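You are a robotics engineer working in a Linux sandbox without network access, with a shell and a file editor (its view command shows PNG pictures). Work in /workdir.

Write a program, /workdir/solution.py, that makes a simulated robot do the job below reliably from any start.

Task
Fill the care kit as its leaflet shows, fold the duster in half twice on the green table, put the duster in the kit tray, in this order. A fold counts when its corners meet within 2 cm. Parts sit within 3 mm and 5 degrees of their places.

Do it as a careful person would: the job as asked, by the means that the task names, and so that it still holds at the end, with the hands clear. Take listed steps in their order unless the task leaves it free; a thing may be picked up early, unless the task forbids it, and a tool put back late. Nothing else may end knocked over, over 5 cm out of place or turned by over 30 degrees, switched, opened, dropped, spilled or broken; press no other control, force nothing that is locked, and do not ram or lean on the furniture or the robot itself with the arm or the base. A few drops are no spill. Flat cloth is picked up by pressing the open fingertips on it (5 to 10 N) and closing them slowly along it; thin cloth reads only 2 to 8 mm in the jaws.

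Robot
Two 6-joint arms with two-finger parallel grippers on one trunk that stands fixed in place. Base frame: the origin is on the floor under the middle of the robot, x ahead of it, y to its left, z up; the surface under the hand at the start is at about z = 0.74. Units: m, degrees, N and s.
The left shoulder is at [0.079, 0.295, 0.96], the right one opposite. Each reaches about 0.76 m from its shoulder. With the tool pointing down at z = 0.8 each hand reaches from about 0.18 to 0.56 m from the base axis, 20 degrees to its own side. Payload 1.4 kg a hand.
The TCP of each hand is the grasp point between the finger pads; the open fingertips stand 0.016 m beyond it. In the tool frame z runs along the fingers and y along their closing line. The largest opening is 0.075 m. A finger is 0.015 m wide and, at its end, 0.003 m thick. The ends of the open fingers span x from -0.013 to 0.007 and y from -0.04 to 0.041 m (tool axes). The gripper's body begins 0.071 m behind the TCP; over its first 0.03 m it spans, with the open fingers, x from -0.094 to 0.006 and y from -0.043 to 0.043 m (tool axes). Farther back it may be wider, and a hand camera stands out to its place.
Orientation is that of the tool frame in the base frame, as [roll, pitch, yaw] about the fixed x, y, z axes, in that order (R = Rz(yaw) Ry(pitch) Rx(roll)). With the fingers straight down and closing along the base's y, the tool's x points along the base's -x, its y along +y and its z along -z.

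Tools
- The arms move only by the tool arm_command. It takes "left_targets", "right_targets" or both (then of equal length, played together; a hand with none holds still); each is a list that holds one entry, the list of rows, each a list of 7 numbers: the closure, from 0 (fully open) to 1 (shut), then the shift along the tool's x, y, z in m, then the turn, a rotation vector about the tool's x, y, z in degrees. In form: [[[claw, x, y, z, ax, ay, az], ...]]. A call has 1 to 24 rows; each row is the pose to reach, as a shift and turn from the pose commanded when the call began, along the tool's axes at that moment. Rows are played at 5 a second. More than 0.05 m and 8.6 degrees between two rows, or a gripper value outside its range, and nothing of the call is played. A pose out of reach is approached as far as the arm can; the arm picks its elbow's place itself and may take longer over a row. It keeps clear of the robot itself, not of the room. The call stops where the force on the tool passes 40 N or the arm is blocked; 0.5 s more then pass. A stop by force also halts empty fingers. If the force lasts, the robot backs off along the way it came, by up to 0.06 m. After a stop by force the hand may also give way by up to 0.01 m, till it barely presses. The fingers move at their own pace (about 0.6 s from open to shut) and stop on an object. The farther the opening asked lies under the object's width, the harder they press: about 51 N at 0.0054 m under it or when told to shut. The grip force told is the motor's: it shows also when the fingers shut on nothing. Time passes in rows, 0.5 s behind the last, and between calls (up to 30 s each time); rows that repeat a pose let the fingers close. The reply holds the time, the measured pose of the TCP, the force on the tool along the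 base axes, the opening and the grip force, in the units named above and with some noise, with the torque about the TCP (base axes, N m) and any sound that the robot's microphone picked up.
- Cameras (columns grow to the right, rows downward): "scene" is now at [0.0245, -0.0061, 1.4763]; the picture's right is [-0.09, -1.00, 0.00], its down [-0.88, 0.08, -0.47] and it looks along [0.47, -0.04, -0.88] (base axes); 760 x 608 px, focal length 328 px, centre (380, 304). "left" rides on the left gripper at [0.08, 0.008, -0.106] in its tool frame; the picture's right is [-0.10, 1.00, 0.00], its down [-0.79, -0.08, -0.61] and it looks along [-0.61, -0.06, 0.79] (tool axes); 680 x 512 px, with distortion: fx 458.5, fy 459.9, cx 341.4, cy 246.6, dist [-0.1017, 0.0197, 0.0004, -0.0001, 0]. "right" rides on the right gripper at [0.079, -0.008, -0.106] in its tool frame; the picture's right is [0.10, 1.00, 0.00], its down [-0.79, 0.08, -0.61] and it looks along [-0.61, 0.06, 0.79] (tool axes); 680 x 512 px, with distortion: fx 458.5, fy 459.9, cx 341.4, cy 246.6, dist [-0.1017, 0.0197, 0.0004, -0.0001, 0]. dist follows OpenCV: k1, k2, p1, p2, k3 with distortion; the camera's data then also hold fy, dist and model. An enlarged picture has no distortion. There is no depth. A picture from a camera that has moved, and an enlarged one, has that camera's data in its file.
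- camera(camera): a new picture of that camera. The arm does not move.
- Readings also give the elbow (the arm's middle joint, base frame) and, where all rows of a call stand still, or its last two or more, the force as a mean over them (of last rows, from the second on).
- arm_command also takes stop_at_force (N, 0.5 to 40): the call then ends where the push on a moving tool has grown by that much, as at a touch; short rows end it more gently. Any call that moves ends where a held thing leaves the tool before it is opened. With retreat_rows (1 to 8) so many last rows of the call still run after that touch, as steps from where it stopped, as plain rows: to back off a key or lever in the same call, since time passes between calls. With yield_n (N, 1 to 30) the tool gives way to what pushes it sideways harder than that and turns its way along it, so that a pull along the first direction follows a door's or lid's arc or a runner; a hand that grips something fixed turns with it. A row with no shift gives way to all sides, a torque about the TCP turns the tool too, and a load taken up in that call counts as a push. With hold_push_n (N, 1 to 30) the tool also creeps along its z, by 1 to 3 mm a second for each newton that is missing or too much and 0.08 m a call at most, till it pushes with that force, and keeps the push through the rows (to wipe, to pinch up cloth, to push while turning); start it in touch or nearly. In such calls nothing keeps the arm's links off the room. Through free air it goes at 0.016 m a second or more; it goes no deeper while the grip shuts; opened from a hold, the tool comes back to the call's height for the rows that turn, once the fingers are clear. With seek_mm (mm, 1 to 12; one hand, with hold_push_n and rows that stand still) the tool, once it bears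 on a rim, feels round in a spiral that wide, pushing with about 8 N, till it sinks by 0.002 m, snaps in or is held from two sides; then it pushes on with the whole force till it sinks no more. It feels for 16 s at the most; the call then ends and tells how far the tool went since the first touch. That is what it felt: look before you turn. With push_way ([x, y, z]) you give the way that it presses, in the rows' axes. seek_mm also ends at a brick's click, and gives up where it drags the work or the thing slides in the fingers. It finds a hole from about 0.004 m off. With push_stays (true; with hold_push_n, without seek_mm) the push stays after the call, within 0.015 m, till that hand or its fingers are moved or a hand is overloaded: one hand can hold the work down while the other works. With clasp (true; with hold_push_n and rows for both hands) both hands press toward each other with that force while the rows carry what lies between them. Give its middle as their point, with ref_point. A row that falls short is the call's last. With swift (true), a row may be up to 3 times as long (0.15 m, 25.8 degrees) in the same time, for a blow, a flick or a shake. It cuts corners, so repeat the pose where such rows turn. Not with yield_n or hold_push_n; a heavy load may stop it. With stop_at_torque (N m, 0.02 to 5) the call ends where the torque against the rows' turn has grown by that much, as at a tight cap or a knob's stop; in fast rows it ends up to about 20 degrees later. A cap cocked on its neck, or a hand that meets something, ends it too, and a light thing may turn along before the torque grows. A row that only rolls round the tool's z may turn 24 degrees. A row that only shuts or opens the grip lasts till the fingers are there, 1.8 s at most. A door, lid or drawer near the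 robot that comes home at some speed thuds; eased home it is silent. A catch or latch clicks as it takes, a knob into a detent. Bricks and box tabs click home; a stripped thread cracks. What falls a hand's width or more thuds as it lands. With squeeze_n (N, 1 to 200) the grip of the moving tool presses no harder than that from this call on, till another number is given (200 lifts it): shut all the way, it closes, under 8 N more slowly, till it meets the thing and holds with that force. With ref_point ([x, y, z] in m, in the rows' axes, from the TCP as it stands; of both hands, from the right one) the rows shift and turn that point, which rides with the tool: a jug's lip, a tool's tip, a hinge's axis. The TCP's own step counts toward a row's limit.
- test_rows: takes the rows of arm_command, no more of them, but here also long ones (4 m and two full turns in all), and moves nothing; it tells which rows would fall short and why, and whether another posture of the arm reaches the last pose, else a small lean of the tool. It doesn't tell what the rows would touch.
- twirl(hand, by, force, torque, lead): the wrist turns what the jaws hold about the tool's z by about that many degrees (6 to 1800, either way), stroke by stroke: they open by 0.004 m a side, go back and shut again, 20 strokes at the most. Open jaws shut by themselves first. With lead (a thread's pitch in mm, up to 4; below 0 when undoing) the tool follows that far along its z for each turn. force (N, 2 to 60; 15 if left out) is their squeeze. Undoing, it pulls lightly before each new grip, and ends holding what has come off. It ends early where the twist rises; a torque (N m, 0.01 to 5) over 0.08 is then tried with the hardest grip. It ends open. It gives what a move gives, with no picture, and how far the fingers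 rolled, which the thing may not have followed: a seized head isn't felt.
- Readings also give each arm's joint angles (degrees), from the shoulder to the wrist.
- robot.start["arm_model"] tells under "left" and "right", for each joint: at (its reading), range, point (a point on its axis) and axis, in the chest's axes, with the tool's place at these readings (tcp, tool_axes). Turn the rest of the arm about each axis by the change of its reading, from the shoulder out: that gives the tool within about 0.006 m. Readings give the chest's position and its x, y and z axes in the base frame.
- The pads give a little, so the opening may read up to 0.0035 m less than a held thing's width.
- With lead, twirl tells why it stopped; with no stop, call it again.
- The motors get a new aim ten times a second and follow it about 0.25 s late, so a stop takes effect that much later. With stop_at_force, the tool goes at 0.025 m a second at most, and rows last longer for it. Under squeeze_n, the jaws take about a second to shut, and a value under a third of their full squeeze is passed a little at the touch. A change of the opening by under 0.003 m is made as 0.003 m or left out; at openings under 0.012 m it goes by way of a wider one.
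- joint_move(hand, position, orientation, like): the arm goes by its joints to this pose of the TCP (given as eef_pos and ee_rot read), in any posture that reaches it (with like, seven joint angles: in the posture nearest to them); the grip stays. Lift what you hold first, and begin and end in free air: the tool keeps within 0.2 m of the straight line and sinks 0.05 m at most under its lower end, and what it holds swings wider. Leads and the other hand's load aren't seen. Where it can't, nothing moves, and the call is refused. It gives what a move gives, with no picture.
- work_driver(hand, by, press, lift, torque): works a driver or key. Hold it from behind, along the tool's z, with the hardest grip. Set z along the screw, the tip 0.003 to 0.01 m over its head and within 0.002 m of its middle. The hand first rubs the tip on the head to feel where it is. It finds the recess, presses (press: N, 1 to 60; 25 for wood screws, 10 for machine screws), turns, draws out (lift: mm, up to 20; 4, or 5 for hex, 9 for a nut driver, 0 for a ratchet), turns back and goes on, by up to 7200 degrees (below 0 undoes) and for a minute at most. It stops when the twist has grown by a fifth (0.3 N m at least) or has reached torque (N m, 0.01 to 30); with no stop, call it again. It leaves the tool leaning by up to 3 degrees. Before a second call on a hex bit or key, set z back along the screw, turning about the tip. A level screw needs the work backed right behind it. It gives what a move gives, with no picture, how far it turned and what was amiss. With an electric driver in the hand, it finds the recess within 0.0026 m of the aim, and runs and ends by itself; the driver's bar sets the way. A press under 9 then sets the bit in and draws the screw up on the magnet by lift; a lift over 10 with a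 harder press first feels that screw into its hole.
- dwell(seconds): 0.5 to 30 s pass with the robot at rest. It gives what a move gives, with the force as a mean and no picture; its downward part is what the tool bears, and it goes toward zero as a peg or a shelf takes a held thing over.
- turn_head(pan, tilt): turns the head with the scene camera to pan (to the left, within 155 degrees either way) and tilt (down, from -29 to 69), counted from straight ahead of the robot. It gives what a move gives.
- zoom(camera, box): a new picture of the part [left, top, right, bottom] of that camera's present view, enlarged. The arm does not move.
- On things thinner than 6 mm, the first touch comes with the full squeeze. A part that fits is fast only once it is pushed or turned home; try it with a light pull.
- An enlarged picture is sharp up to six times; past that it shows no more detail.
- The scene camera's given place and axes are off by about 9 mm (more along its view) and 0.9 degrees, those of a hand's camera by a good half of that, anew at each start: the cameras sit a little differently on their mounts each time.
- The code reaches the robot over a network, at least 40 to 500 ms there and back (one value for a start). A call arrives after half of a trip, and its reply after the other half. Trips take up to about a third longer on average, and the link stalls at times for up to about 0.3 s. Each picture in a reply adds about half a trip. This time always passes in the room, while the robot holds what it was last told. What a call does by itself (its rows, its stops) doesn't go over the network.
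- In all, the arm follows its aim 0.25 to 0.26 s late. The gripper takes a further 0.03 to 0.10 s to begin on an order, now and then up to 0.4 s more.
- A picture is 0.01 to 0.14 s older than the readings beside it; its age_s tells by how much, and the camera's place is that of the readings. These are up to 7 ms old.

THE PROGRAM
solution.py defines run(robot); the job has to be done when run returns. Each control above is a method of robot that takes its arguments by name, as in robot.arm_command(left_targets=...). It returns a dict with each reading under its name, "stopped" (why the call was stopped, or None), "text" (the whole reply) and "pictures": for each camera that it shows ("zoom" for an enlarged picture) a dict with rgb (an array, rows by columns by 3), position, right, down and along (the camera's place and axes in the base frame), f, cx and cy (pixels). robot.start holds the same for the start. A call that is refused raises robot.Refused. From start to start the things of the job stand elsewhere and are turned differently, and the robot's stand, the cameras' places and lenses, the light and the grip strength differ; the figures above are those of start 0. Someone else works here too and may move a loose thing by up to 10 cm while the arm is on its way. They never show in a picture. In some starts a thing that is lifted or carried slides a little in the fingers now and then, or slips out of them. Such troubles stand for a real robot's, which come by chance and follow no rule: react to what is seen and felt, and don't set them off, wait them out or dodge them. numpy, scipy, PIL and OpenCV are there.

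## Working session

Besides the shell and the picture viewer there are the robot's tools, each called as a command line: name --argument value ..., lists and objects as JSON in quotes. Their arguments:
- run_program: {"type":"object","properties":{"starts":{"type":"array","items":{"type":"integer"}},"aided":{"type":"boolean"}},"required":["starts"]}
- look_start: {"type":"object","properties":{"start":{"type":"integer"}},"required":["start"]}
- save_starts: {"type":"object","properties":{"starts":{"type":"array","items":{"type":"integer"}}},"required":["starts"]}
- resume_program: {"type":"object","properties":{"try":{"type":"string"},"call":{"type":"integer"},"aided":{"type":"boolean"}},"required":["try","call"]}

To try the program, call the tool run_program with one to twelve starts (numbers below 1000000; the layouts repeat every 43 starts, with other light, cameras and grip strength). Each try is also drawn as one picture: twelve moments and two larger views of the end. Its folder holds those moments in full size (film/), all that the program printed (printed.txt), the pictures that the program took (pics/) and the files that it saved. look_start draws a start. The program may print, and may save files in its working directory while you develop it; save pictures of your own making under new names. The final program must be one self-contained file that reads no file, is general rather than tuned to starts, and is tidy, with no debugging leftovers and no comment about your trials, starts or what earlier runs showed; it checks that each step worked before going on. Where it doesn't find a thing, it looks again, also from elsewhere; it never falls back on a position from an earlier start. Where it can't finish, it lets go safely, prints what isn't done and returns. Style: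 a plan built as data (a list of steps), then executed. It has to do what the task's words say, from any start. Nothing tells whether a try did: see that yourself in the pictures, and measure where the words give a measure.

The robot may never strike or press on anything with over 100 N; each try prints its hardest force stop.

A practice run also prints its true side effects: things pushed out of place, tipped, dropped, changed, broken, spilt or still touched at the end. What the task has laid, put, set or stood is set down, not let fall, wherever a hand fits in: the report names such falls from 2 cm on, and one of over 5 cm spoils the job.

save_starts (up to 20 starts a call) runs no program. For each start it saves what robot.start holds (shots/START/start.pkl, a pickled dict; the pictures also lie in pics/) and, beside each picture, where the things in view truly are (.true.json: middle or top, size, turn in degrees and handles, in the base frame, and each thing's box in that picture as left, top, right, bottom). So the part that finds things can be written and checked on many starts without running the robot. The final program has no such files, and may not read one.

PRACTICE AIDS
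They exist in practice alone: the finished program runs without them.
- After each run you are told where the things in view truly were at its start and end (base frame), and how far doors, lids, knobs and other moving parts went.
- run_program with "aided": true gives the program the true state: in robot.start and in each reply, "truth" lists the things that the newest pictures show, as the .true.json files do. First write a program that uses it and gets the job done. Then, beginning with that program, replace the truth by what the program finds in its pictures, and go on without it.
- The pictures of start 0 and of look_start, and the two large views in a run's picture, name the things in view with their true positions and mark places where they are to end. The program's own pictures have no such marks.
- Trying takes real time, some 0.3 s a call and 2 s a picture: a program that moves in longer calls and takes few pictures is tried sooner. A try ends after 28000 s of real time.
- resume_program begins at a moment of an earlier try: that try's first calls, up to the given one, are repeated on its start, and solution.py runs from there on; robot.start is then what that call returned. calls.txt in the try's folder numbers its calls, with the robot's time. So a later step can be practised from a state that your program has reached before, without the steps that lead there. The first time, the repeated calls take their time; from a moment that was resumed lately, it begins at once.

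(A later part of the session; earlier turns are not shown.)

```bash
cd /workdir && cat src/a_head.py src/b_geom.py src/c_view.py src/e_arm.py
```

```text
"""Fill the care kit as its leaflet shows, fold the duster twice and lay it in the kit tray."""
import re
from collections import namedtuple
from types import SimpleNamespace

import cv2
import numpy as np
from scipy import ndimage, stats
from scipy.spatial.transform import Rotation

# ---------------------------------------------------------------- geometry

UP = np.array([0.0, 0.0, 1.0])
TABLE_Z = 0.74


def unit(v):
    v = np.asarray(v, float)
    return v / np.maximum(np.linalg.norm(v, axis=-1, keepdims=True), 1e-12)


def norm(v):
    return np.linalg.norm(v, axis=-1)


def at_height(p, z):
    return np.array([p[0], p[1], z])


def flat(v):
    return at_height(v, 0.0)


def bearing(v):
    return np.degrees(np.arctan2(v[1], v[0]))


def turned(rotvec):
    return cv2.Rodrigues(np.asarray(rotvec, float))[0]


def about_z(degrees):
    return turned(UP * np.radians(degrees))


def rotvec_of(matrix):
    return Rotation.from_matrix(matrix).as_rotvec()


def segment(a, b, n):
    """Points along a straight edge, with their tangents."""
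    a, b = np.asarray(a, float), np.asarray(b, float)
    return a + (b - a) * (np.arange(n)[:, None] + 0.5) / n, np.tile(unit(b - a), (n, 1))


def arc(centre, radius, n, start=0.0, end=2 * np.pi, axes=np.eye(3)):
    """Points along a circular edge, with their tangents."""
    a = (start + (np.arange(n) + 0.5) / n * (end - start))[:, None]
    return (centre + radius * (np.cos(a) * axes[0] + np.sin(a) * axes[1]),
            np.cos(a) * axes[1] - np.sin(a) * axes[0])


def joined(edges):
    return np.vstack([e[0] for e in edges]), np.vstack([e[1] for e in edges])


def slopes(function, x, steps):
    """How a function changes along each of the steps, as columns."""
    value = function(x)
    return np.stack([(function(x + step * 1e-3) - value) / 1e-3 for step in steps], 1)


def solve(residuals, x, mean, spread, scale, rounds=4):
    """Robust Gauss-Newton fit of x under a Gaussian prior, given as deviations or as a covariance.

    Returns x and its covariance.
    """
    root = np.diag(spread) if np.ndim(spread) == 1 else np.linalg.cholesky(spread)
    x, firmness = np.array(x, float), np.eye(len(x))
    for _ in range(rounds):
        r = residuals(x)
        if not len(r):
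            break
        jacobian = slopes(residuals, x, root.T)
        weighted = jacobian.T / (scale ** 2 + r ** 2)
        firmness = weighted @ jacobian + np.eye(len(x))
        x -= root @ np.linalg.solve(firmness, weighted @ r + np.linalg.solve(root, x - mean))
    return x, root @ np.linalg.solve(firmness, root.T)


class Pose(namedtuple("Pose", "at axes")):
    """A place and an attitude; the columns of `axes` are the frame's x, y and z."""

    def shifted(self, by):
        return Pose(self.at + by, self.axes)

    def raised_to(self, z):
        return Pose(at_height(self.at, max(z, self.at[2])), self.axes)

    def outward(self, points):
        return self.at + np.asarray(points) @ self.axes.T

    def inward(self, points):
        return (np.asarray(points) - self.at) @ self.axes

    def own(self, other):
        """Another pose, told in this one's frame."""
        return Pose(self.inward(other.at), self.axes.T @ other.axes)

    def carrying(self, other):
        """A pose that is told in this one's frame, in the base frame."""
        return Pose(self.outward(other.at), self.axes @ other.axes)

    def turned_about(self, point, turn):
        return Pose(point + turn @ (self.at - point), turn @ self.axes)

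    def toward(self, other, share):
        return Pose(self.at + (other.at - self.at) * share,
                    self.axes @ turned(rotvec_of(self.axes.T @ other.axes) * share))

    def gap(self, other):
        """The shift and the rotation vector that lead to the other pose, in this one's axes."""
        return np.r_[self.inward(other.at), rotvec_of(self.axes.T @ other.axes)]


def attitude(heading, lean):
    """The tool pointing down, its tip leaning toward the heading, its closing line level."""
    return about_z(heading) @ turned([0.0, np.radians(180 - lean), 0.0])


def placing(tool_point, at, axes):
    """The pose that brings a point of the tool to a place."""
    return Pose(at - axes @ tool_point, axes)

# ---------------------------------------------------------------- pictures

class View:
    """A picture and its camera. The columns of `axes` are right, down and along.

    `tones` holds log brightness and the log ratios of red and of blue to green, less the colour cast.
    """

    def __init__(self, picture, cast=None):
        cast = (0.0, 0.0) if cast is None else cast
        self.rgb = np.asarray(picture["rgb"], np.float32)
        self.eye = np.array(picture["position"], float)
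        self.axes = Rotation.from_matrix(np.array([picture[k] for k in ("right", "down", "along")]).T).as_matrix()
        self.focal = np.array([picture["f"], picture.get("fy", picture["f"])])
        self.centre = np.array([picture["cx"], picture["cy"]]) - 0.5
        self.lens = np.array(picture.get("dist", (0.0, 0.0)), float)[:2]
        self.size = np.array(self.rgb.shape[1::-1])
        self.smooth = cv2.GaussianBlur(self.rgb, (0, 0), 0.9)
        red, green, blue = np.log(cv2.GaussianBlur(self.rgb, (0, 0), 1.2) + 8).transpose(2, 0, 1)
        self.tones = np.dstack([green, red - green - cast[0], blue - green - cast[1]]).astype(np.float32)

    def placed(self, eye, axes):
        view = object.__new__(View)
        view.__dict__.update(self.__dict__, eye=eye, axes=axes)
        return view

    def nudged(self, x):
        """The same picture, its camera shifted and turned along its own axes."""
        return self.placed(self.eye + self.axes @ x[:3], self.axes @ turned(x[3:6]))

    def bend(self, n):
        r2 = np.minimum((n * n).sum(-1, keepdims=True), 2.0)
        return 1 + self.lens[0] * r2 + self.lens[1] * r2 * r2

    def project(self, points):
        v = (np.asarray(points) - self.eye) @ self.axes
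        n = v[..., :2] / np.maximum(v[..., 2:], 1e-3)
        return n * self.bend(n) * self.focal + self.centre

    def ray(self, pixels):
        n = seen = (np.asarray(pixels, float) - self.centre) / self.focal
        for _ in range(6):
            n = seen / self.bend(n)
        return np.concatenate([n, np.ones_like(n[..., :1])], -1) @ self.axes.T

    def on_plane(self, pixels, z):
        ray = self.ray(pixels)
        return self.eye + ray * (z - self.eye[2]) / np.minimum(ray[..., 2:], -1e-3)

    def shows(self, pixels, margin=2):
        return ((pixels >= margin) & (pixels < self.size - 1 - margin)).all(-1)

    def pixels_per_mm(self, point):
        return self.focal[0] * 1e-3 / ((point - self.eye) @ self.axes[:, 2])

    def normals(self, points, tangents):
        """Where edge points appear, and the direction across the edge there."""
        pixels = self.project(points)
        along = unit(self.project(points + tangents * 1e-4) - pixels)
        return pixels, np.stack([-along[:, 1], along[:, 0]], 1)


def sample(image, pixels):
    """The image's values at a two-dimensional array of pixels."""
    pixels = np.clip(pixels, -1, 4000).astype(np.float32)
    parts = [cv2.remap(image, pixels[i:i + 30000], None, cv2.INTER_LINEAR, borderMode=cv2.BORDER_REPLICATE)
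             for i in range(0, len(pixels), 30000)]
    return np.concatenate(parts).reshape(*pixels.shape[:2], -1)


def largest_patch(mask):
    count, labels, sizes, _ = cv2.connectedComponentsWithStats(mask.astype(np.uint8))
    return labels == 1 + sizes[1:, cv2.CC_STAT_AREA].argmax() if count > 1 else np.zeros(mask.shape, bool)


def border(mask):
    """The pixels round a mask's largest patch, in order."""
    contours = cv2.findContours(mask.astype(np.uint8), cv2.RETR_EXTERNAL, cv2.CHAIN_APPROX_NONE)[0]
    return max(contours, key=cv2.contourArea)[:, 0].astype(float) if contours else np.zeros((0, 2))


Edges = namedtuple("Edges", "index pixels normals")


def find_edges(view, points, tangents, reach, image=None, free=None):
    """For each point of a model edge, the strongest edge in the picture within `reach` pixels across it."""
    image = view.smooth if image is None else image
    pixels, normals = view.normals(points, tangents)
    offsets = np.arange(-reach - 0.5, reach + 0.6, 0.5)
    profile = sample(image, pixels[:, None] + normals[:, None] * offsets[:, None])
    slope = norm(profile[:, 2:] - profile[:, :-2])
    peak = np.clip(slope.argmax(1), 1, slope.shape[1] - 2)
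    before, top, after = (slope[np.arange(len(peak)), peak + k] for k in (-1, 0, 1))
    offset = offsets[peak + 1] + 0.25 * (before - after) / np.minimum(before - 2 * top + after, -1e-6)
    good = (top >= before) & (top >= after) & (top > 1.5) & view.shows(pixels, reach + 1)
    if free is not None:
        good &= sample(free, pixels[:, None])[:, 0, 0] > 0.5
    return Edges(np.flatnonzero(good), (pixels + normals * offset[:, None])[good], normals[good])


def misfit(view, points, edges):
    """How many pixels the model's points lie off the edges found for them."""
    return ((view.project(points[edges.index]) - edges.pixels) * edges.normals).sum(1)


def edge_worth(view, image, pixels, normals, step, free=None):
    """Near 1 where the image has an edge across the normal, else near 0 or below."""
    along = normals[..., ::-1] * (1, -1)
    across, along = (norm(sample(image, pixels + way * step) - sample(image, pixels - way * step)) for way in (normals, along))
    worth = (across - along) / (across + along + 12) * view.shows(pixels)
    return worth if free is None else worth * sample(free, pixels)[..., 0]


def best_shift(view, points, tangents, reach, image, free=None):
    """The shift in pixels that lays a model's edges best on the picture's."""
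    pixels, normals = view.normals(points, tangents)
    step = max(1.5, reach / 25)
    steps = np.arange(-reach, reach + 0.1, step)
    shifts = np.stack(np.meshgrid(steps, steps), -1).reshape(-1, 1, 2)
    worth = edge_worth(view, cv2.GaussianBlur(image, (0, 0), step / 1.5), pixels + shifts, normals, step, free)
    return shifts[worth.sum(1).argmax(), 0]


def masked(view, free, points, margin):
    """The mask without the pixels that a convex thing covers."""
    hull, free = cv2.convexHull(np.round(np.clip(view.project(points), -9000, 9000)).astype(np.int32)), free.copy()
    cv2.fillConvexPoly(free, hull, 0.0)
    cv2.polylines(free, [hull], True, 0.0, 1 + int(2 * margin))
    return free


def fit_model(view, model, x, spread, reaches, free=None):
    """Lays the edges that `model` gives for x on the picture. Returns x and the share of the visible ones that match."""
    mean = np.array(x, float)
    for reach in reaches:
        found = find_edges(view, *model(x), reach, free=free)
        x = solve(lambda x: misfit(view, model(x)[0], found), x, mean, spread, reach / 3)[0]
    points = model(x)[0]
    pixels = view.project(points)
    visible = view.shows(pixels, 4) * (1 if free is None else sample(free, pixels[:, None])[:, 0, 0])
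    near = max(1.2, 0.6 * view.pixels_per_mm(points.mean(0)))
    return x, (np.abs(misfit(view, points, found)) < near).sum() / max(visible.sum(), 0.35 * len(points))


# ---------------------------------------------------------------- the arms

WIDEST = 0.075
WRIST = np.array([-0.044, 0.0, -0.1663])
UPPER_ARM, FOREARM, WRIST_LINK, SHOULDER_OUT = 0.264, 0.2522, 0.074, 0.02
FINGERTIP = np.array([0.003, 0.0, 0.016])
TIP_CORNERS = np.array([[0.005, -0.0392, 0.016], [0.005, 0.0392, 0.016]])
# A finger's sections from its tip back: z, thickness, and x of its two edges.
FINGER = np.array([[0.016, 0.0035, -0.004, 0.006], [0.011, 0.0045, -0.011, 0.006],
                   [-0.010, 0.0085, -0.030, 0.006], [-0.054, 0.025, -0.074, 0.006], [-0.071, 0.027, -0.094, 0.006]])

# What the readings leave out, and how large each part of it may be.
JOINTS, SAG, BASE_SHIFT, BASE_TURN, LINKS, MOUNT = (slice(a, b) for a, b in
                                                    ((0, 6), (6, 9), (9, 12), (12, 15), (15, 18), (18, 24)))
BIAS_SPREAD = np.r_[0.012, 0.025, 0.025, 0.045, 0.035, 0.035, 0.035, 0.06, 0.1,
                    0.014, 0.01, 0.005, 0.007, 0.014, 0.007, [0.002] * 3, [0.004] * 3, [0.007] * 3]
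DRIFT = np.diag(np.r_[BIAS_SPREAD[:MOUNT.start] * 0.025, np.zeros(6)] ** 2)
PLAY = np.diag(np.r_[[0.0006] * 3, [0.002] * 3] ** 2)


def finger_points(opening, side):
    """Points all over one finger, in the tool frame."""
    z = np.r_[np.arange(0.016, -0.02, -0.004), np.arange(-0.02, -0.072, -0.0085)]
    thick, back, front = (np.interp(-z, -FINGER[:, 0], column) for column in FINGER.T[1:])
    return np.vstack([np.c_[back + (front - back) * a, side * (opening / 2 + thick * b), z]
                      for a in np.linspace(0, 1, 6) for b in (0, 1)])


def box_points(low, high, pitch=0.012):
    return np.stack(np.meshgrid(*(np.linspace(a, b, 2 + int((b - a) / pitch)) for a, b in zip(low, high))), -1).reshape(-1, 3)


HAND = np.vstack([box_points((-0.094, -0.05, -0.101), (0.006, 0.05, -0.071), 0.015),
                  box_points((0.068, -0.028, -0.137), (0.108, 0.028, -0.097), 0.01),
                  box_points((0.0, -0.02, -0.16), (0.07, 0.02, -0.11), 0.02),
                  box_points((-0.075, -0.035, -0.2), (-0.01, 0.035, -0.1), 0.02)])


class Arm:
    """One arm. Its readings are some degrees off, so it learns their bias from what its camera sees."""

    def __init__(self, name, start):
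        self.name, self.side = name, 1 if name == "left" else -1
        self.base = np.array([0.06, 0.3 * self.side, 0.96])
        self.bias, self.doubt = np.zeros(len(BIAS_SPREAD)), np.diag(BIAS_SPREAD ** 2)
        self.opening = WIDEST
        self.update(start)

    def update(self, reply):
        angles = reply[self.name + "_ee_rot"]
        self.reading = Pose(np.array(reply[self.name + "_eef_pos"], float),
                            Rotation.from_euler("xyz", angles, degrees=True).as_matrix())
        self.width, self.squeeze = reply[self.name + "_gripper_width"], reply[self.name + "_grasp_force"]
        self.force = np.array(reply[self.name + "_ft_force"], float)

    def skeleton(self, reading):
        """Shoulder, elbow, the two wrist joints, and the axis that the arm bends about."""
        wrist = reading.outward(WRIST)
        ahead = unit(flat(wrist - self.base))
        across = np.cross(UP, ahead)
        pitch = wrist - WRIST_LINK * unit(reading.axes[:, 2] - across * (reading.axes[:, 2] @ across))
        shoulder = self.base + SHOULDER_OUT * ahead
        span, line = norm(pitch - shoulder), unit(pitch - shoulder)
        along = (span ** 2 + UPPER_ARM ** 2 - FOREARM ** 2) / (2 * span)
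        elbow = shoulder + line * along + np.cross(line, across) * np.sqrt(max(UPPER_ARM ** 2 - along ** 2, 0.0))
        return shoulder, elbow, pitch, wrist, across

    def true(self, reading, bias=None):
        """Where the tool is when it reads so."""
        bias = self.bias if bias is None else bias
        *chain, across = self.skeleton(reading)
        links = unit(np.diff(chain, axis=0))
        axes = UP, across, across, across, np.cross(across, links[2]), reading.axes[:, 2]
        weight = reading.outward([-0.03, 0.0, -0.11])
        turns = bias[JOINTS].copy()
        turns[1:4] += bias[SAG] * ((weight - chain[:3]) @ np.cross(across, UP))
        pose = reading.shifted(bias[LINKS] @ links)
        for point, axis, turn in reversed(list(zip([self.base, *chain, chain[3]], axes, turns))):
            pose = pose.turned_about(point, turned(axis * turn))
        return pose.turned_about(self.base, turned(bias[BASE_TURN])).shifted(bias[BASE_SHIFT])

    def aim(self, pose):
        """What the tool has to read to be at a pose."""
        reading = pose
        for _ in range(3):
            got = self.true(reading)
            reading = Pose(reading.at + pose.at - got.at, pose.axes @ got.axes.T @ reading.axes)
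        return reading

    @property
    def pose(self):
        return self.true(self.reading)

    def leeway(self, pose):
        """How far a pose is inside the arm's limits, a degree of a joint counting as 2 mm. Below 0 it is outside."""
        reading = self.aim(pose)
        shoulder, elbow, pitch, wrist, across = self.skeleton(reading)
        link, forearm, span = unit(wrist - pitch), unit(pitch - elbow), norm(pitch - shoulder)
        bend = np.degrees(np.arctan2(np.cross(forearm, link) @ across, forearm @ link))
        roll = np.degrees(np.arccos(np.clip(reading.axes[:, 0] @ np.cross(across, link), -1, 1)))
        return min(UPPER_ARM + FOREARM - span, span - 0.13, norm(flat(wrist - self.base)) - 0.09,
                   0.002 * (88 - abs(bend - 13.8)), 0.002 * (118 - roll))

    def reaches(self, pose, spare=0.01):
        return self.leeway(pose) > spare

    def drawn_in(self, pose):
        """The pose, moved toward the arm's base as far as its reach requires."""
        inward = unit(flat(self.base - pose.at))
        nearer = (pose.shifted(inward * way) for way in np.arange(0, 0.2, 0.004))
        return next((p for p in nearer if self.reaches(p)), pose)

    def heading_to(self, point):
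        return bearing(point - self.base)

    def camera(self, view, bias):
        """Where the camera was that took a picture at the present reading."""
        tool = self.true(self.reading, bias)
        axes = tool.axes @ turned(bias[MOUNT][3:]) @ self.reading.axes.T @ view.axes
        return Pose(tool.outward(self.reading.inward(view.eye) + bias[MOUNT][:3]), axes)

    def free_of_hand(self, view):
        """1 where the picture shows the room, 0 where it may show the hand itself."""
        free, pose = np.ones(view.size[::-1], np.float32), self.pose
        shapes = [finger_points(self.width, side) for side in (-1, 1)]
        for shape in shapes + [box_points((-0.09, -0.068, -0.085), (0.008, 0.068, -0.062))]:
            free = masked(view, free, pose.outward(shape), 3 * view.pixels_per_mm(pose.at))
        return free

    def learn_tips(self, view, pixels):
        """Takes in where the corners of the open fingertips appear in a picture."""
        def residuals(bias):
            corners = self.true(self.reading, bias).outward(TIP_CORNERS)
            return (view.placed(*self.camera(view, bias)).project(corners) - pixels).ravel()

        for scale in (40.0, 8.0):
            bias = solve(residuals, self.bias, self.bias, self.doubt, scale, 8)[0]
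        self.bias, self.doubt = solve(residuals, bias, self.bias, self.doubt, 1.5)

    def learn(self, view, fit):
        """Takes in a picture of known things. Returns it in its true place, and the tool's pose by it, or None.

        `fit` gets the picture where it should be and the covariance of that; it returns a nudge and its covariance.
        """
        expected = self.camera(view, self.bias)
        self.doubt = self.doubt + DRIFT
        tool = self.pose #D
        slope = slopes(lambda bias: expected.gap(self.camera(view, bias)), self.bias, np.eye(len(self.bias)) * 0.01) / 0.01
        prior = slope @ self.doubt @ slope.T + PLAY
        found = fit(view.placed(*expected), prior)
        if found is None or found[0] @ np.linalg.solve(prior, found[0]) > 100:
            print('   learn', self.name, 'FAILED', found is not None and mm(found[0])) #D
            return view.placed(*expected), None
        gain = self.doubt @ slope.T @ np.linalg.inv(prior)
        self.bias = self.bias + gain @ found[0]
        self.doubt = self.doubt - gain @ (prior - found[1]) @ gain.T
        seen, expected = view.placed(*expected).nudged(found[0]), self.camera(view, self.bias)
        print('   learn', self.name, mm(self.pose.at - tool.at), mm(Pose(seen.eye, seen.axes).carrying(expected.own(self.pose)).at - self.pose.at)) #D
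        return seen, Pose(seen.eye, seen.axes).carrying(expected.own(self.pose))


# ---------------------------------------------------------------- moving and looking

ROWS_A_CALL = 24
TRAVEL_Z = 0.88


def row_count(start, end, step, degrees):
    gap = start.gap(end)
    return int(max(norm(gap[:3]) / step, np.degrees(norm(gap[3:])) / degrees)) + 1


class Trouble(Exception):
    """Something that the job needs has not worked."""


class Body:
    """The robot's controls, in true poses."""

    def __init__(self, robot):
        self.robot = robot
        self.left, self.right = self.arms = Arm("left", robot.start), Arm("right", robot.start)
        self.stopped = None

    def call(self, control, **arguments):
        reply = getattr(self.robot, control)(**arguments)
        for arm in self.arms:
            arm.update(reply)
        self.stopped = reply["stopped"]
        return reply["text"]

    def picture(self, camera, box=None):
        if box is None:
            return self.robot.camera(camera=camera)["pictures"][camera]
        return self.robot.zoom(camera=camera, box=[int(v) for v in box])["pictures"]["zoom"]

    def play(self, rows, limp=False, **options):
        """Plays, for each arm, rows of (reading, opening). Returns whether they ran to their end.

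        A limp load may seem to leave the jaws while it shifts in them; then the rows go on.
        """
        while any(rows.values()):
            limits = (0.1, 18) if options.get("swift") else (0.045, 8)
            lead_in = max(row_count(arm.reading, steps[0][0], *limits) for arm, steps in rows.items())
            targets = {}
            for arm, steps in rows.items():
                steps[:1] = [(arm.reading.toward(steps[0][0], (i + 1) / lead_in), steps[0][1]) for i in range(lead_in)]
                gaps = [(arm.reading.gap(reading), opening) for reading, opening in steps[:ROWS_A_CALL]]
                targets[arm.name + "_targets"] = [[[float(1 - opening / WIDEST), *gap[:3].tolist(), *np.degrees(gap[3:]).tolist()]
                                                   for gap, opening in gaps]]
            last = re.search(r"stopped in row (\d+)", self.call("arm_command", **targets, **options))
            played = max(int(last[1]), 1) if last else ROWS_A_CALL
            for arm, steps in rows.items():
                arm.opening = steps[:played][-1][1]
                del steps[:played]
            if self.stopped and not (limp and "left the tool" in self.stopped):
                return False
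        return True

    def rows_through(self, paths, step, degrees=6.5, before=None):
        """Rows that take each arm through its poses in straight lines, the arms in step with each other."""
        rows = before or {arm: [] for arm in paths}
        for poses in zip(*paths.values()):
            legs = {arm: (rows[arm][-1][0] if rows[arm] else arm.reading, arm.aim(pose)) for arm, pose in zip(paths, poses)}
            count = max(row_count(a, b, step, degrees) for a, b in legs.values())
            for arm, (a, b) in legs.items():
                rows[arm] += [(a.toward(b, (i + 1) / count), arm.opening) for i in range(count)]
        return rows

    def move(self, paths, step=0.03, **options):
        return self.play(self.rows_through(paths, step), **options)

    def settle(self, poses, within=0.001, tries=3):
        """Corrects what the soft joints have left of a move. Small turns are let be, as they would unsettle the place."""
        for _ in range(tries):
            off = {}
            for arm, pose in poses.items():
                gap = arm.pose.gap(pose)
                if norm(gap[3:]) > 0.02:
                    off[arm] = [pose]
                elif norm(gap[:3]) > within:
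                    off[arm] = [arm.pose._replace(at=pose.at)]
            if not off or not self.move(off, step=0.01):
                return

    def grip(self, arms, opening, rows=1, **options):
        steps = {arm: [(arm.reading, w) for w in np.linspace(arm.opening, opening, rows + 1)[1:]] for arm in arms}
        return self.play(steps, **options)

    def travel(self, arm, pose, height=TRAVEL_Z):
        """Goes up, over everything on the table, and down to a pose. The wrist never rolls round by its back."""
        start, end = arm.pose.raised_to(height), pose.raised_to(height)
        ring = min(0.25, *(norm(flat(p.at - arm.base)) for p in (start, end)))
        swings = [arm.heading_to(p.at) for p in (start, end)]
        rolls = [(bearing(np.cross(p.axes[:, 1], UP)) - swing + 180) % 360 - 180 for p, swing in zip((start, end), swings)]
        upright = [Pose(p.at, about_z(-swing - roll) @ p.axes) for p, swing, roll in zip((start, end), swings, rolls)]
        path = []
        for share in np.linspace(0, 1, 5):
            at, axes = upright[0].toward(upright[1], share)
            at = at + unit(flat(at - arm.base)) * max(0.0, ring - norm(flat(at - arm.base)))
            path.append(arm.drawn_in(Pose(at, about_z(arm.heading_to(at) + np.interp(share, (0, 1), rolls)) @ axes)))
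        rows = self.rows_through({arm: path[:1] * 2}, 0.04)
        rows = self.rows_through({arm: path[1:] + path[-1:]}, 0.08, 15, rows)
        if not self.play(self.rows_through({arm: [pose]}, 0.03, before=rows), swift=True):
            raise Trouble(f"the {arm.name} arm was stopped on its way: {self.stopped}")

    def park(self, arm):
        """Takes an arm aside, out of the head's view of the table."""
        pose = Pose(arm.base + (0.07, 0.26 * arm.side, 0.02), attitude(75 * arm.side, 0))
        if norm(arm.pose.at - pose.at) > 0.05:
            self.travel(arm, pose)


def leaning(arm, tool_point, at, turn=0.0, least=0, most=56):
    """The least leaning pose within reach that brings a point of the tool to a place, or None."""
    for lean in range(least, most + 1, 2):
        pose = placing(tool_point, at, attitude(arm.heading_to(at) + turn, lean))
        if arm.reaches(pose):
            return pose
    return None
```

```bash
cd /workdir && cat src/g_cell.py src/d_things.py dev/devx.py dev/ka.py
```

```text
# ---------------------------------------------------------------- the workplace

HEAD_TILT = 54
# Where each hand looks at the duster from: ahead and outward of its middle, height, turn and lean.
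SIGHTS = ((-0.10, 0.04, 0.97, 0, 0), (-0.03, 0.0, 0.93, 35, 10), (-0.14, 0.10, 0.89, 0, 28), (0.03, 0.10, 0.90, -30, 20),
          (0.08, 0.03, 0.88, 0, 30), (-0.06, -0.10, 0.88, 0, 14), (-0.10, 0.02, 0.88, -35, 4))


class Cell(Body):
    """The robot with what it knows of its table."""

    def __init__(self, robot):
        super().__init__(robot)
        self.head = self.table = self.rim = self.tray = self.leaflet = None
        self.parts, self.seated, self.loads = {}, set(), {}
        self.mount, self.casts = np.zeros(6), {}

    def from_head(self, at=None, half_width=0.28):
        """A picture from the head, whole or enlarged about a point."""
        box = None
        if at is not None:
            half = np.array([1.0, 0.8]) * half_width * 1000 * self.head.pixels_per_mm(at)
            middle = np.clip(self.head.project(at), half, self.head.size - half)
            box = np.r_[middle - half, middle + half]
        return View(self.picture("scene", box), self.casts["scene"]).nudged(self.mount)

    def from_hand(self, arm, box=None):
        """A picture from a hand at rest, in the place that its readings give."""
        self.call("dwell", seconds=0.5)
        picture = self.picture(arm.name, box)
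        if self.casts.get(arm.name) is None and box is None:
            self.casts[arm.name] = colour_cast(View(picture))
        return View(picture, self.casts.get(arm.name))

    def survey_table(self):
        for arm in self.arms:
            self.park(arm)
        for pan, tilt in ((0, HEAD_TILT), (0, HEAD_TILT + 8), (10, HEAD_TILT), (-10, HEAD_TILT)):
            self.call("turn_head", pan=pan, tilt=tilt)
            picture = self.picture("scene")
            self.casts["scene"] = colour_cast(View(picture))
            self.head, self.mount = View(picture, self.casts["scene"]), np.zeros(6)
            place = find_rectangle(self.head, greenness(self.head), TABLE_SIZE, TABLE_Z, 20)
            if place is None:
                continue
            close = [self.from_head(at_height(place, TABLE_Z) + (x, y, 0)) for x in (-0.16, 0.16) for y in (0.25, -0.25)]
            self.table, self.mount, matching = fit_table(self.head, close, place)
            if matching > 120:
                self.head = self.head.nudged(self.mount)
                return
        raise Trouble("the green table was not found")

    def survey_duster(self):
        rim = duster_rim(self.from_head())
        if rim is None:
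            raise Trouble("the duster was not found")
        self.rim = duster_rim(self.from_head(rim[0].mean(0), 0.27))

    def unhidden(self, view, free=None, but=None):
        """The mask without the pixels that known parts cover."""
        free = np.ones(view.size[::-1], np.float32) if free is None else free
        for part, pose in self.parts.items():
            if part is not but and (pose.at - view.eye) @ view.axes[:, 2] > 0.05:
                free = masked(view, free, part_points(part, pose), 2)
        return free

    def survey_tray(self):
        """Finds the tray, and with it the parts that sit in it. Returns a close picture of it."""
        for middle in (at_height(self.table, TABLE_Z), None):
            wide = self.from_head(middle, 0.55)
            rough = find_rectangle(wide, (1 - greenness(wide)) * (1 - yellowness(wide)), TRAY_SIZE, BLOCK_TOP, 44)
            if rough is None:
                continue
            view = self.from_head(at_height(rough, BLOCK_TOP) + (0.02, 0, 0), 0.2)
            self.parts = {part: standing(hole_floor(rough, part)) for part in self.seated}
            tray = fit_tray(view, rough, self.unhidden(view))
            if tray is not None:
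                self.tray, self.leaflet = tray, leaflet_end(wide, self.table)
                self.parts = {part: standing(hole_floor(tray, part)) for part in self.seated}
                return view
        raise Trouble("the kit tray was not found")

    def sits_in_hole(self, view, part):
        hole = hole_floor(self.tray, part)
        pose = find_part(view, sunk(part), spots_round(hole, 0.014, 0.014, 0.001), self.unhidden(view, but=part))
        print('   sits', part.name, pose is not None and mm(pose.at - hole)) #D
        return pose is not None and norm(pose.at - hole) < 0.0045

    def search(self, view, part, free=None, fallen=False):
        """Looks for a part in a picture, on the table and in the tray."""
        spots = spots_round(at_height(self.table, TABLE_Z), *TABLE_SIZE / 2, 0.003 if fallen else 0.002)
        in_tray = level_pose(self.tray).inward(spots)
        on_tray = (np.abs(in_tray[:, :2]) < TRAY_SIZE / 2).all(1)
        spots[on_tray, 2] = np.where(in_tray[on_tray, 0] > BLOCK_FRONT, BLOCK_TOP, TRAY_FLOOR)
        room = (spots[:, 1] > self.leaflet) | (spots[:, 0] < self.table[0] + 0.09)
        for other, pose in self.parts.items():
            room &= norm((spots - pose.at)[:, :2]) > other.drums[0][0] + part.drums[0][0] - 0.004
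        attitudes = [about_z(turn) @ ON_ITS_SIDE for turn in range(0, 360, 12)] if fallen else [UPRIGHT]
        pose = find_part(view, part, spots[room] + UP * part.drums[0][0] * fallen, self.unhidden(view, free), attitudes)
        if pose is not None:
            self.parts[part] = pose

    def views_of_table(self):
        """Ever closer pictures of the table, from the head and then from the hands, each with its mask."""
        middle = at_height(self.table, TABLE_Z)
        for x, y, half_width in ((-0.05, 0.22, 0.37), (-0.12, -0.2, 0.28), (-0.14, 0.2, 0.3), (0.1, 0.28, 0.26)):
            yield self.from_head(middle + (x, y, 0), half_width), None
        for arm, x, y in ((self.left, -0.2, 0.3), (self.left, 0.0, 0.3), (self.left, -0.2, 0.05), (self.right, -0.2, -0.2)):
            self.travel(arm, arm.drawn_in(Pose(middle + (x - 0.08, y, 0.23), attitude(0, 0))))
            view = self.sight(arm)[0]
            free = arm.free_of_hand(view)
            self.park(arm)
            yield view, free

    def survey_kit(self, wanted):
        """Finds tray, duster and parts anew; for a wanted part that doesn't show, looks again from elsewhere."""
        for arm in self.arms:
            self.park(arm)
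        if self.sits_in_hole(self.survey_tray(), wanted):
            self.seated.add(wanted)
            self.parts[wanted] = standing(hole_floor(self.tray, wanted))
            return
        self.survey_duster()
        for count, (view, free) in enumerate(self.views_of_table()):
            for part in PARTS:
                if part not in self.parts:
                    self.search(view, part, free)
            if wanted not in self.parts and count:
                self.search(view, wanted, free, fallen=True)
            if wanted in self.parts:
                return
        raise Trouble(f"the {wanted.name} was not found on the table")

    def landmarks(self, eye):
        points, tangents = table_edges(self.table)
        open_side = (points[:, 0] < self.table[0]) | (points[:, 1] > self.table[1] + 0.2)
        edges = [self.rim, (points[open_side], tangents[open_side])]
        return joined(edges if self.tray is None else edges + [tray_edges(self.tray)])

    def sight(self, arm, edges=None, carried=None):
        """A picture from a hand in its true place, and the tool's pose by the known edges in it, or None."""
        def fit(view, prior):
            free = self.unhidden(view, arm.free_of_hand(view))
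            if carried is not None:
                free = masked(view, free, carried, 6)
            return fit_edges(view, prior, edges or self.landmarks(view.eye), free)

        seen = arm.learn(self.from_hand(arm), fit)
        keep(self, arm, *seen) #D
        return seen

    def find_fingertips(self, arm):
        middle = self.rim[0].mean(0)
        for height, back in ((0.88, 0.08), (0.91, 0.1), (0.86, 0.04)):
            self.travel(arm, leaning(arm, np.zeros(3), at_height(middle - back * unit(flat(middle - arm.base)), height)))
            view = self.from_hand(arm, (150, 66, 530, 352))
            pixels = fingertip_pixels(view, view.project(arm.reading.outward(TIP_CORNERS)))
            if pixels is not None:
                return arm.learn_tips(view, pixels)
        raise Trouble(f"the {arm.name} fingertips could not be made out")

    def calibrate(self, arm):
        self.grip([arm], WIDEST)
        self.find_fingertips(arm)
        middle, seen = flat(self.rim[0].mean(0)), 0
        for ahead, outward, height, turn, lean in SIGHTS:
            pose = leaning(arm, np.zeros(3), middle + (ahead, outward * arm.side, height), turn * arm.side, lean)
            if pose is not None:
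                self.travel(arm, pose)
                seen += self.sight(arm)[1] is not None
        self.park(arm)
        if seen < 4:
            raise Trouble(f"the {arm.name} hand's camera did not recognise the table")

# ---------------------------------------------------------------- table and duster

TABLE_SIZE = np.array([0.616, 0.897])
TABLE_TONE = np.array([-0.12, -0.12])
DUSTER_SIDE = 0.323
DUSTER_Z = TABLE_Z + 0.001


def colour_cast(view):
    """The camera's colour cast, judged by the green table top, or None if too little of that shows."""
    pixels = np.stack(np.meshgrid(*(np.arange(0, n, 4) for n in view.size)), -1)
    level, red, blue = view.tones[::4, ::4].transpose(2, 0, 1)
    spot = view.on_plane(pixels, TABLE_Z)
    table = ((np.abs(spot[..., 0] - 0.53) < 0.3) & (np.abs(spot[..., 1]) < 0.55) & (level > 4.2)
             & (np.abs(red + blue + 0.26) < 0.09) & (np.abs(red - blue - 0.03) < 0.25))
    if table.sum() < 300:
        return None
    return np.array([np.median(red[table]), np.median(blue[table])]) - TABLE_TONE


def greenness(view):
    """About 1 on the green table, lit or in shadow, and 0 on everything else."""
    red, blue = view.tones[..., 1], view.tones[..., 2]
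    return np.clip((-red - blue - 0.09) / 0.1, 0, 1) * np.clip((0.22 - red + blue) / 0.1, 0, 1)


def yellowness(view):
    """About 1 on the yellow duster and 0 on the table, the tray and the robot."""
    red, blue = view.tones[..., 1], view.tones[..., 2]
    return np.clip((-blue - 0.27) / 0.14, 0, 1) * np.clip((-red - blue - 0.27) / 0.1, 0, 1)


def table_corners(place):
    signs = np.array([[-1, 1], [-1, -1], [1, -1], [1, 1]])
    corners = np.c_[signs * TABLE_SIZE / 2, np.zeros(4)] @ about_z(np.degrees(place[2])).T
    return corners + (place[0], place[1], TABLE_Z)


def table_edges(place, near_side=True):
    c = table_corners(place)
    return joined([segment(c[i], c[(i + 1) % 4], 80) for i in range(0 if near_side else 1, 4)])


def find_rectangle(view, mask, size, z, turns):
    """Middle and turn of the level rectangle that a mask of the picture fills best, roughly, or None."""
    cell, best = 0.005, (0.25, None)
    inner, outer = (np.round((size + grown) / cell / 2).astype(int) * 2 for grown in (0.0, 0.06))
    band = np.pad(np.pad(np.zeros(inner - 12), 6, constant_values=1), 6, constant_values=-1).astype(np.float32)
    grid = np.stack(np.meshgrid(np.arange(-0.1, 1.3, cell), np.arange(-0.9, 0.9, cell), [z], indexing="ij"), -1)[:, :, 0]
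    for turn in range(-turns, turns + 1, 2):
        spots = grid @ about_z(turn).T
        score = cv2.matchTemplate(sample(mask, view.project(spots))[..., 0], band, cv2.TM_CCORR) / (band > 0).sum()
        if score.max() > best[0]:
            row, column = np.array(np.unravel_index(score.argmax(), score.shape)) + outer // 2
            best = score.max(), np.r_[spots[row, column, :2], np.radians(turn)]
    return best[1]


def fit_table(wide, close, place):
    """Lays the table's rim on its pictures. Returns the table's place and the scene camera's mounting error.

    The robot's stand may hide the near side, so that side counts only at the end, and only where it agrees.
    """
    mean = np.r_[np.zeros(6), place]
    sigma = np.r_[0.005, 0.005, 0.009, [0.009] * 3, 0.1, 0.1, 0.1]
    x, green = mean, {id(view): greenness(view) for view in [wide] + close}
    for views, reach, near_side in (([wide], 9, False), ([wide], 4, False), (close, 6, False), (close, 3, False),
                                    (close, 5, True), (close, 3, True)):
        points, tangents = table_edges(x[6:], near_side)
        seen = []
        for view in views:
            edges = find_edges(view.nudged(x), points, tangents, reach, green[id(view)] * 100)
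            sides = edges.pixels[:, None] + edges.normals[:, None] * np.array([-7, -4, 4, 7])[:, None]
            across = sample(green[id(view)], sides)[..., 0] if len(sides) else np.zeros((0, 4))
            clean = (across[:, :2].min(1) > 0.7) & (across[:, 2:].max(1) < 0.4)
            seen.append((view, Edges(*(part[clean] for part in edges))))

        def residuals(x):
            points = table_edges(x[6:], near_side)[0]
            return np.concatenate([misfit(view.nudged(x), points, edges) for view, edges in seen])

        x = solve(residuals, x, mean, sigma, reach / 3)[0]
    return x[6:], x[:6], int((np.abs(residuals(x)) < 1).sum())


def duster_rim(view, z=DUSTER_Z):
    """The duster's outline on the table, anticlockwise with a point every 4 mm, or None."""
    mask = cv2.morphologyEx((yellowness(view) > 0.5).astype(np.uint8), cv2.MORPH_OPEN, np.ones((3, 3)))
    pixels = border(mask)
    if len(pixels) < 100:
        return None
    points = ndimage.gaussian_filter1d(view.on_plane(pixels, z), 2, axis=0, mode="wrap")
    way = np.r_[0, np.cumsum(norm(np.diff(points, axis=0)))]
    points = np.stack([np.interp(np.arange(0, way[-1], 0.004), way, c) for c in points.T], 1)
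    tangents = unit(np.roll(points, -1, 0) - np.roll(points, 1, 0))
    edges = find_edges(view, points, tangents, 3)
    points[edges.index] = view.on_plane(edges.pixels, z)
    return points, tangents


def duster_corners(rim):
    """The four corners on an outline: near left, near right, far right, far left."""
    points = rim[0]
    turn = (cv2.minAreaRect((points[:, :2] * 1000).astype(np.float32))[2] + 45) % 90 - 45
    corners = []
    for way in (135, 225, 315, 45):
        tip = (points @ about_z(turn + way)[:, 0]).argmax()
        sides = [points[(tip + sign * np.arange(2, 7)) % len(points), :2] for sign in (-1, 1)]
        normals = np.array([np.linalg.svd(side - side.mean(0))[2][1] for side in sides])
        offsets = [normal @ (side.mean(0) - points[tip, :2]) for normal, side in zip(normals, sides)]
        step = np.linalg.lstsq(normals, offsets, rcond=0.3)[0]
        corners.append(points[tip] + np.r_[step, 0.0] * (norm(step) < 0.006))
    return np.array(corners)


def fingertip_pixels(view, expected):
    """Where the two dark fingertips end in a picture that has the duster behind them, or None."""
    level, tips = view.smooth.max(2), []
    for column, row in expected.astype(int):
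        left, top = max(column - 110, 0), max(row - 110, 0)
        window = level[top:row + 130, left:column + 110]
        dark, light = np.percentile(window, 3), np.median(window[:40])
        rows, columns = np.nonzero(largest_patch(window < (2 * dark + light) / 3))
        if light < 1.7 * dark or len(rows) < 500 or rows.min() < 5:
            return None
        tips.append([left + columns[rows <= rows.min() + 4].mean(), top + rows.min() - 1.0])
    return np.array(tips)


def contrast(view):
    """The picture as colour more than brightness, so that shadows count for little."""
    return view.tones * np.float32([25, 150, 150])


def fit_edges(view, prior, edges, free):
    """The nudge that lays known edges on a picture and its covariance, or None if too few of them match."""
    colours, x = contrast(view), np.zeros(6)
    wander = view.focal[0] * np.sqrt(np.trace(prior[3:, 3:]) + np.trace(prior[:3, :3]) / 0.3 ** 2)
    x[3:5] = best_shift(view, *edges, np.clip(3 * wander, 30, 90), colours, free)[::-1] * (1, -1) / view.focal
    for reach in [r for r in (20, 13) if r < 2 * wander] + [9, 6, 4, 3]:
        found = find_edges(view.nudged(x), *edges, reach, colours if reach > 4 else None, free)
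        x, spread = solve(lambda x: misfit(view.nudged(x), edges[0], found), x, np.zeros(6), prior, reach / 3)
    matching = (np.abs(misfit(view.nudged(x), edges[0], found)) < 1.4).sum()
    print('   match', matching, len(found.index)) #D
    if matching < max(18, (0.6 if matching > 40 else 0.75) * len(found.index)):
        return None
    return x, np.linalg.inv((np.linalg.inv(spread) + 7 * np.linalg.inv(prior)) / 8)


import pickle, time
np.set_printoptions(precision=3,suppress=True,linewidth=170)
LAY={0: [0.423, 0.032, 0.535, -0.02], 1: [0.499, -0.004, 0.585, -0.07], 2: [0.413, 0.119, 0.535, 0.08], 3: [0.499, 0.02, 0.585, -0.02], 4: [0.439, 0.134, 0.535, 0.08], 5: [0.474, 0.029, 0.585, -0.02], 6: [0.479, 0.073, 0.585, 0.03], 7: [0.445, -0.034, 0.535, -0.07], 8: [0.434, 0.024, 0.535, -0.02], 9: [0.51, 0.149, 0.585, 0.08], 10: [0.489, 0.084, 0.585, 0.03], 11: [0.488, -0.079, 0.585, -0.12], 12: [0.475, -0.006, 0.585, -0.07], 13: [0.467, 0.133, 0.585, 0.08], 14: [0.537, 0.109, 0.635, 0.03], 15: [0.488, 0.064, 0.585, 0.03], 16: [0.4, 0.08, 0.485, 0.03], 17: [0.524, 0.063, 0.635, 0.03], 18: [0.504, 0.03, 0.585, -0.02], 19: [0.426, -0.011, 0.535, -0.07], 20: [0.42, 0.011, 0.535, -0.02], 21: [0.408, 0.133, 0.535, 0.08], 22: [0.378, 0.077, 0.485, 0.03], 23: [0.506, -0.032, 0.585, -0.07], 24: [0.457, 0.019, 0.585, -0.02], 25: [0.465, 0.018, 0.585, -0.02], 26: [0.427, -0.013, 0.535, -0.07], 27: [0.459, -0.087, 0.585, -0.12], 28: [0.435, 0.049, 0.535, -0.02], 29: [0.549, 0.019, 0.635, -0.02], 30: [0.452, 0.068, 0.535, 0.03], 31: [0.47, -0.03, 0.585, -0.07], 32: [0.539, 0.084, 0.635, 0.03], 33: [0.536, -0.031, 0.635, -0.07], 34: [0.5, 0.069, 0.585, 0.03], 35: [0.533, 0.014, 0.635, -0.02], 36: [0.497, 0.062, 0.585, 0.03], 37: [0.484, 0.116, 0.585, 0.03], 38: [0.487, 0.066, 0.585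, 0.03], 39: [0.503, 0.123, 0.585, 0.08], 40: [0.422, -0.031, 0.535, -0.07], 41: [0.469, 0.074, 0.585, 0.03], 42: [0.528, 0.115, 0.635, 0.08]}
def layout(robot):
    T=robot.start['truth']; k=[t for t in T if t['name']=='duster'][0]['centre'][:2]+[t for t in T if t['name']=='green table'][0]['top'][:2]
    return min(LAY,key=lambda s:norm(np.subtract(LAY[s],k)))
def to_map(c,P):
    t=c.true_table; return (np.array(P,float)-[t[0],t[1],0])@about_z(np.degrees(c.table[2])).T+[c.table[0],c.table[1],0]
def setup(robot,arms=(0,1)):
    c=Cell(robot); c.true_table=[t for t in robot.start['truth'] if t['name']=='green table'][0]['top']
    c.survey_table(); c.survey_duster()
    for i in arms: c.calibrate(c.arms[i])
    return c
def shot(c,at,w=0.25):
    half=np.array([1,.8])*w*1000*c.head.pixels_per_mm(at); m=c.head.project(at)
    return c.robot.zoom(camera='scene',box=[int(v) for v in np.r_[m-half,m+half]])['truth']
def cloth(c,tag,at=None,w=.25):
    T=shot(c,c.rim[0].mean(0) if at is None else at,w); t=[t for t in T if t['name']=='duster'][0]; C=to_map(c,t['own_corners'])
    open('tags.txt','a').write(f"{tag.replace(' ','_')} {c.robot.pics}\n")
    print(tag,(C*1e3-[0,0,740]).round().astype(int).tolist(),'top',t['top_z'],'open',t['lies_open']); return C
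def mm(v): return (np.asarray(v)*1e3).round(1).tolist()
import builtins, traceback
_log=open('log.txt','w')
def print(*a): builtins.print(*a,file=_log,flush=True)
class Proxy:
    def __init__(s,r): s.r=r; s.start=r.start; s.Refused=r.Refused; s.f=open('replies.txt','w'); s.n=0; s.pics=0
    def __getattr__(s,name):
        def call(**k):
            r=getattr(s.r,name)(**k); s.n+=1; s.pics+=name in('camera','zoom')
            if name in('camera','zoom'): s.truth=r.get('truth',[])
            s.f.write(f"#{s.n} {name} { {a:(len(b[0]) if 'targets' in a else b) for a,b in k.items()} }\n")
            if name not in('camera','zoom'): s.f.write(r['text']+'\n')
            s.f.flush(); return r
        return call
def run(robot):
    t0=time.time()
    try: experiment(Proxy(robot))
    except Exception: print(traceback.format_exc()[-600:])
    print('real',round(time.time()-t0))
def dump(c,name):
    c.call('dwell',seconds=.5); print('DUMP',name,c.robot.n)
    slim=lambda v:{k:x for k,x in v.__dict__.items() if k not in('rgb','smooth','tones')}
    pickle.dump(dict(arms=[(a.bias,a.doubt,a.opening) for a in c.arms],head=slim(c.head),rest={k:v for k,v in c.__dict__.items() if k not in('robot','left','right','arms','head')}),open(name+'.pkl','wb'))
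def restore(robot,path):
    S=pickle.load(open(path,'rb')); c=Cell(robot); c.__dict__.update(S['rest']); c.head=object.__new__(View); c.head.__dict__.update(S['head'])
    for a,(b,d,o) in zip(c.arms,S['arms']): a.bias,a.doubt,a.opening=b,d,o
    return c
def next_job():
    import json; Q=json.load(open('/workdir/dev/queue.json')); json.dump(Q[1:],open('/workdir/dev/queue.json','w')); print('JOB',Q[0]); return Q[0]
def cached(robot,s,run='033',name='fold2'):
    c=restore(robot,f'/workdir/runs/{run}_start{s}/{name}.pkl'); c.left.opening=c.right.opening=WIDEST
    c.park(c.left); c.park(c.right); c.call('turn_head',pan=0,tilt=HEAD_TILT); return c

def truth_of(c,part,at):
    T=[t for t in c.robot.truth if t['name']==part.name.replace('dark ','').replace('light ','')]
    if not T: return None
    t=min(T,key=lambda t:norm((to_map(c,t['centre'])-at)[:2])); p=to_map(c,t['centre']); p[2]=t['foot_top_z'][0]
    return 'err',mm(at-p),t['tilt']
def ready(robot):
    s=layout(robot); path=f'/workdir/dev/cal/{s}.pkl'
    if os.path.exists(path) and not FRESH:
        c=restore(robot,path); c.left.opening=c.right.opening=WIDEST; c.park(c.left); c.park(c.right); c.call('turn_head',pan=0,tilt=HEAD_TILT)
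    else:
        c=setup(robot); dump(c,path[:-4])
    c.x0=c.table[0]-.308; return c,s
import os
FRESH=False; WRONG=np.zeros(3)
def tag(c,t): open('tags.txt','a').write(f"{t} {c.robot.pics}\n")
def topple(c,part,turn):
    c.survey_kit(part); arm=c.left
    load=pick_up(c,arm,part,best_grasp(c,arm,c.parts[part],part,opening_for(part,.011),[g for g in upright_grasps(part) if g.tips==max(part.tips)]))
    spot=at_height(c.rim[0].mean(0)+[-.03,0,0],.741); carry(c,arm,load,holding(arm,load,spot))
    p=Pose(spot+UP*.045,attitude(turn,-5)); q=p.carrying(load.held)
    if q.axes[2,2]>.85: p=Pose(p.at,attitude(turn,-25))
    p=p.shifted(UP*(.743-part_points(part,p.carrying(load.held))[:,2].min())); go(c,arm,[p.shifted(UP*.015),p],.01); let_go_of(c,arm,load,.02); print('TOPPLED')
def experiment(robot):
    global WRONG
    c,s=ready(robot); WRONG=np.array({30:(.003,0,0)}.get(s,(0,0,0)))
    for part in PARTS:
        print('PART',part.name,robot.n,robot.pics); tag(c,part.name.split()[0])
        turn={(0,'dark'):0,(0,'light'):-70,(8,'oil'):-30,(8,'light'):20}.get((s,part.name.split()[0]))
        if turn is not None: topple(c,part,turn)
        seat_part(c,part)

KEEP=[]
def keep(c,a,view,seen):
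    KEEP.append(dict(pic=c.robot.pics,arm=a.name,eye=view.eye,axes=view.axes,tool=tuple(seen or a.pose),ok=seen is not None,width=a.width,tray=c.tray,parts={p.name:tuple(v) for p,v in c.parts.items()},load=c.loads.get(a) and (c.loads[a].part.name,tuple(c.loads[a].held))))
    pickle.dump(KEEP,open('keep.pkl','wb'))
```

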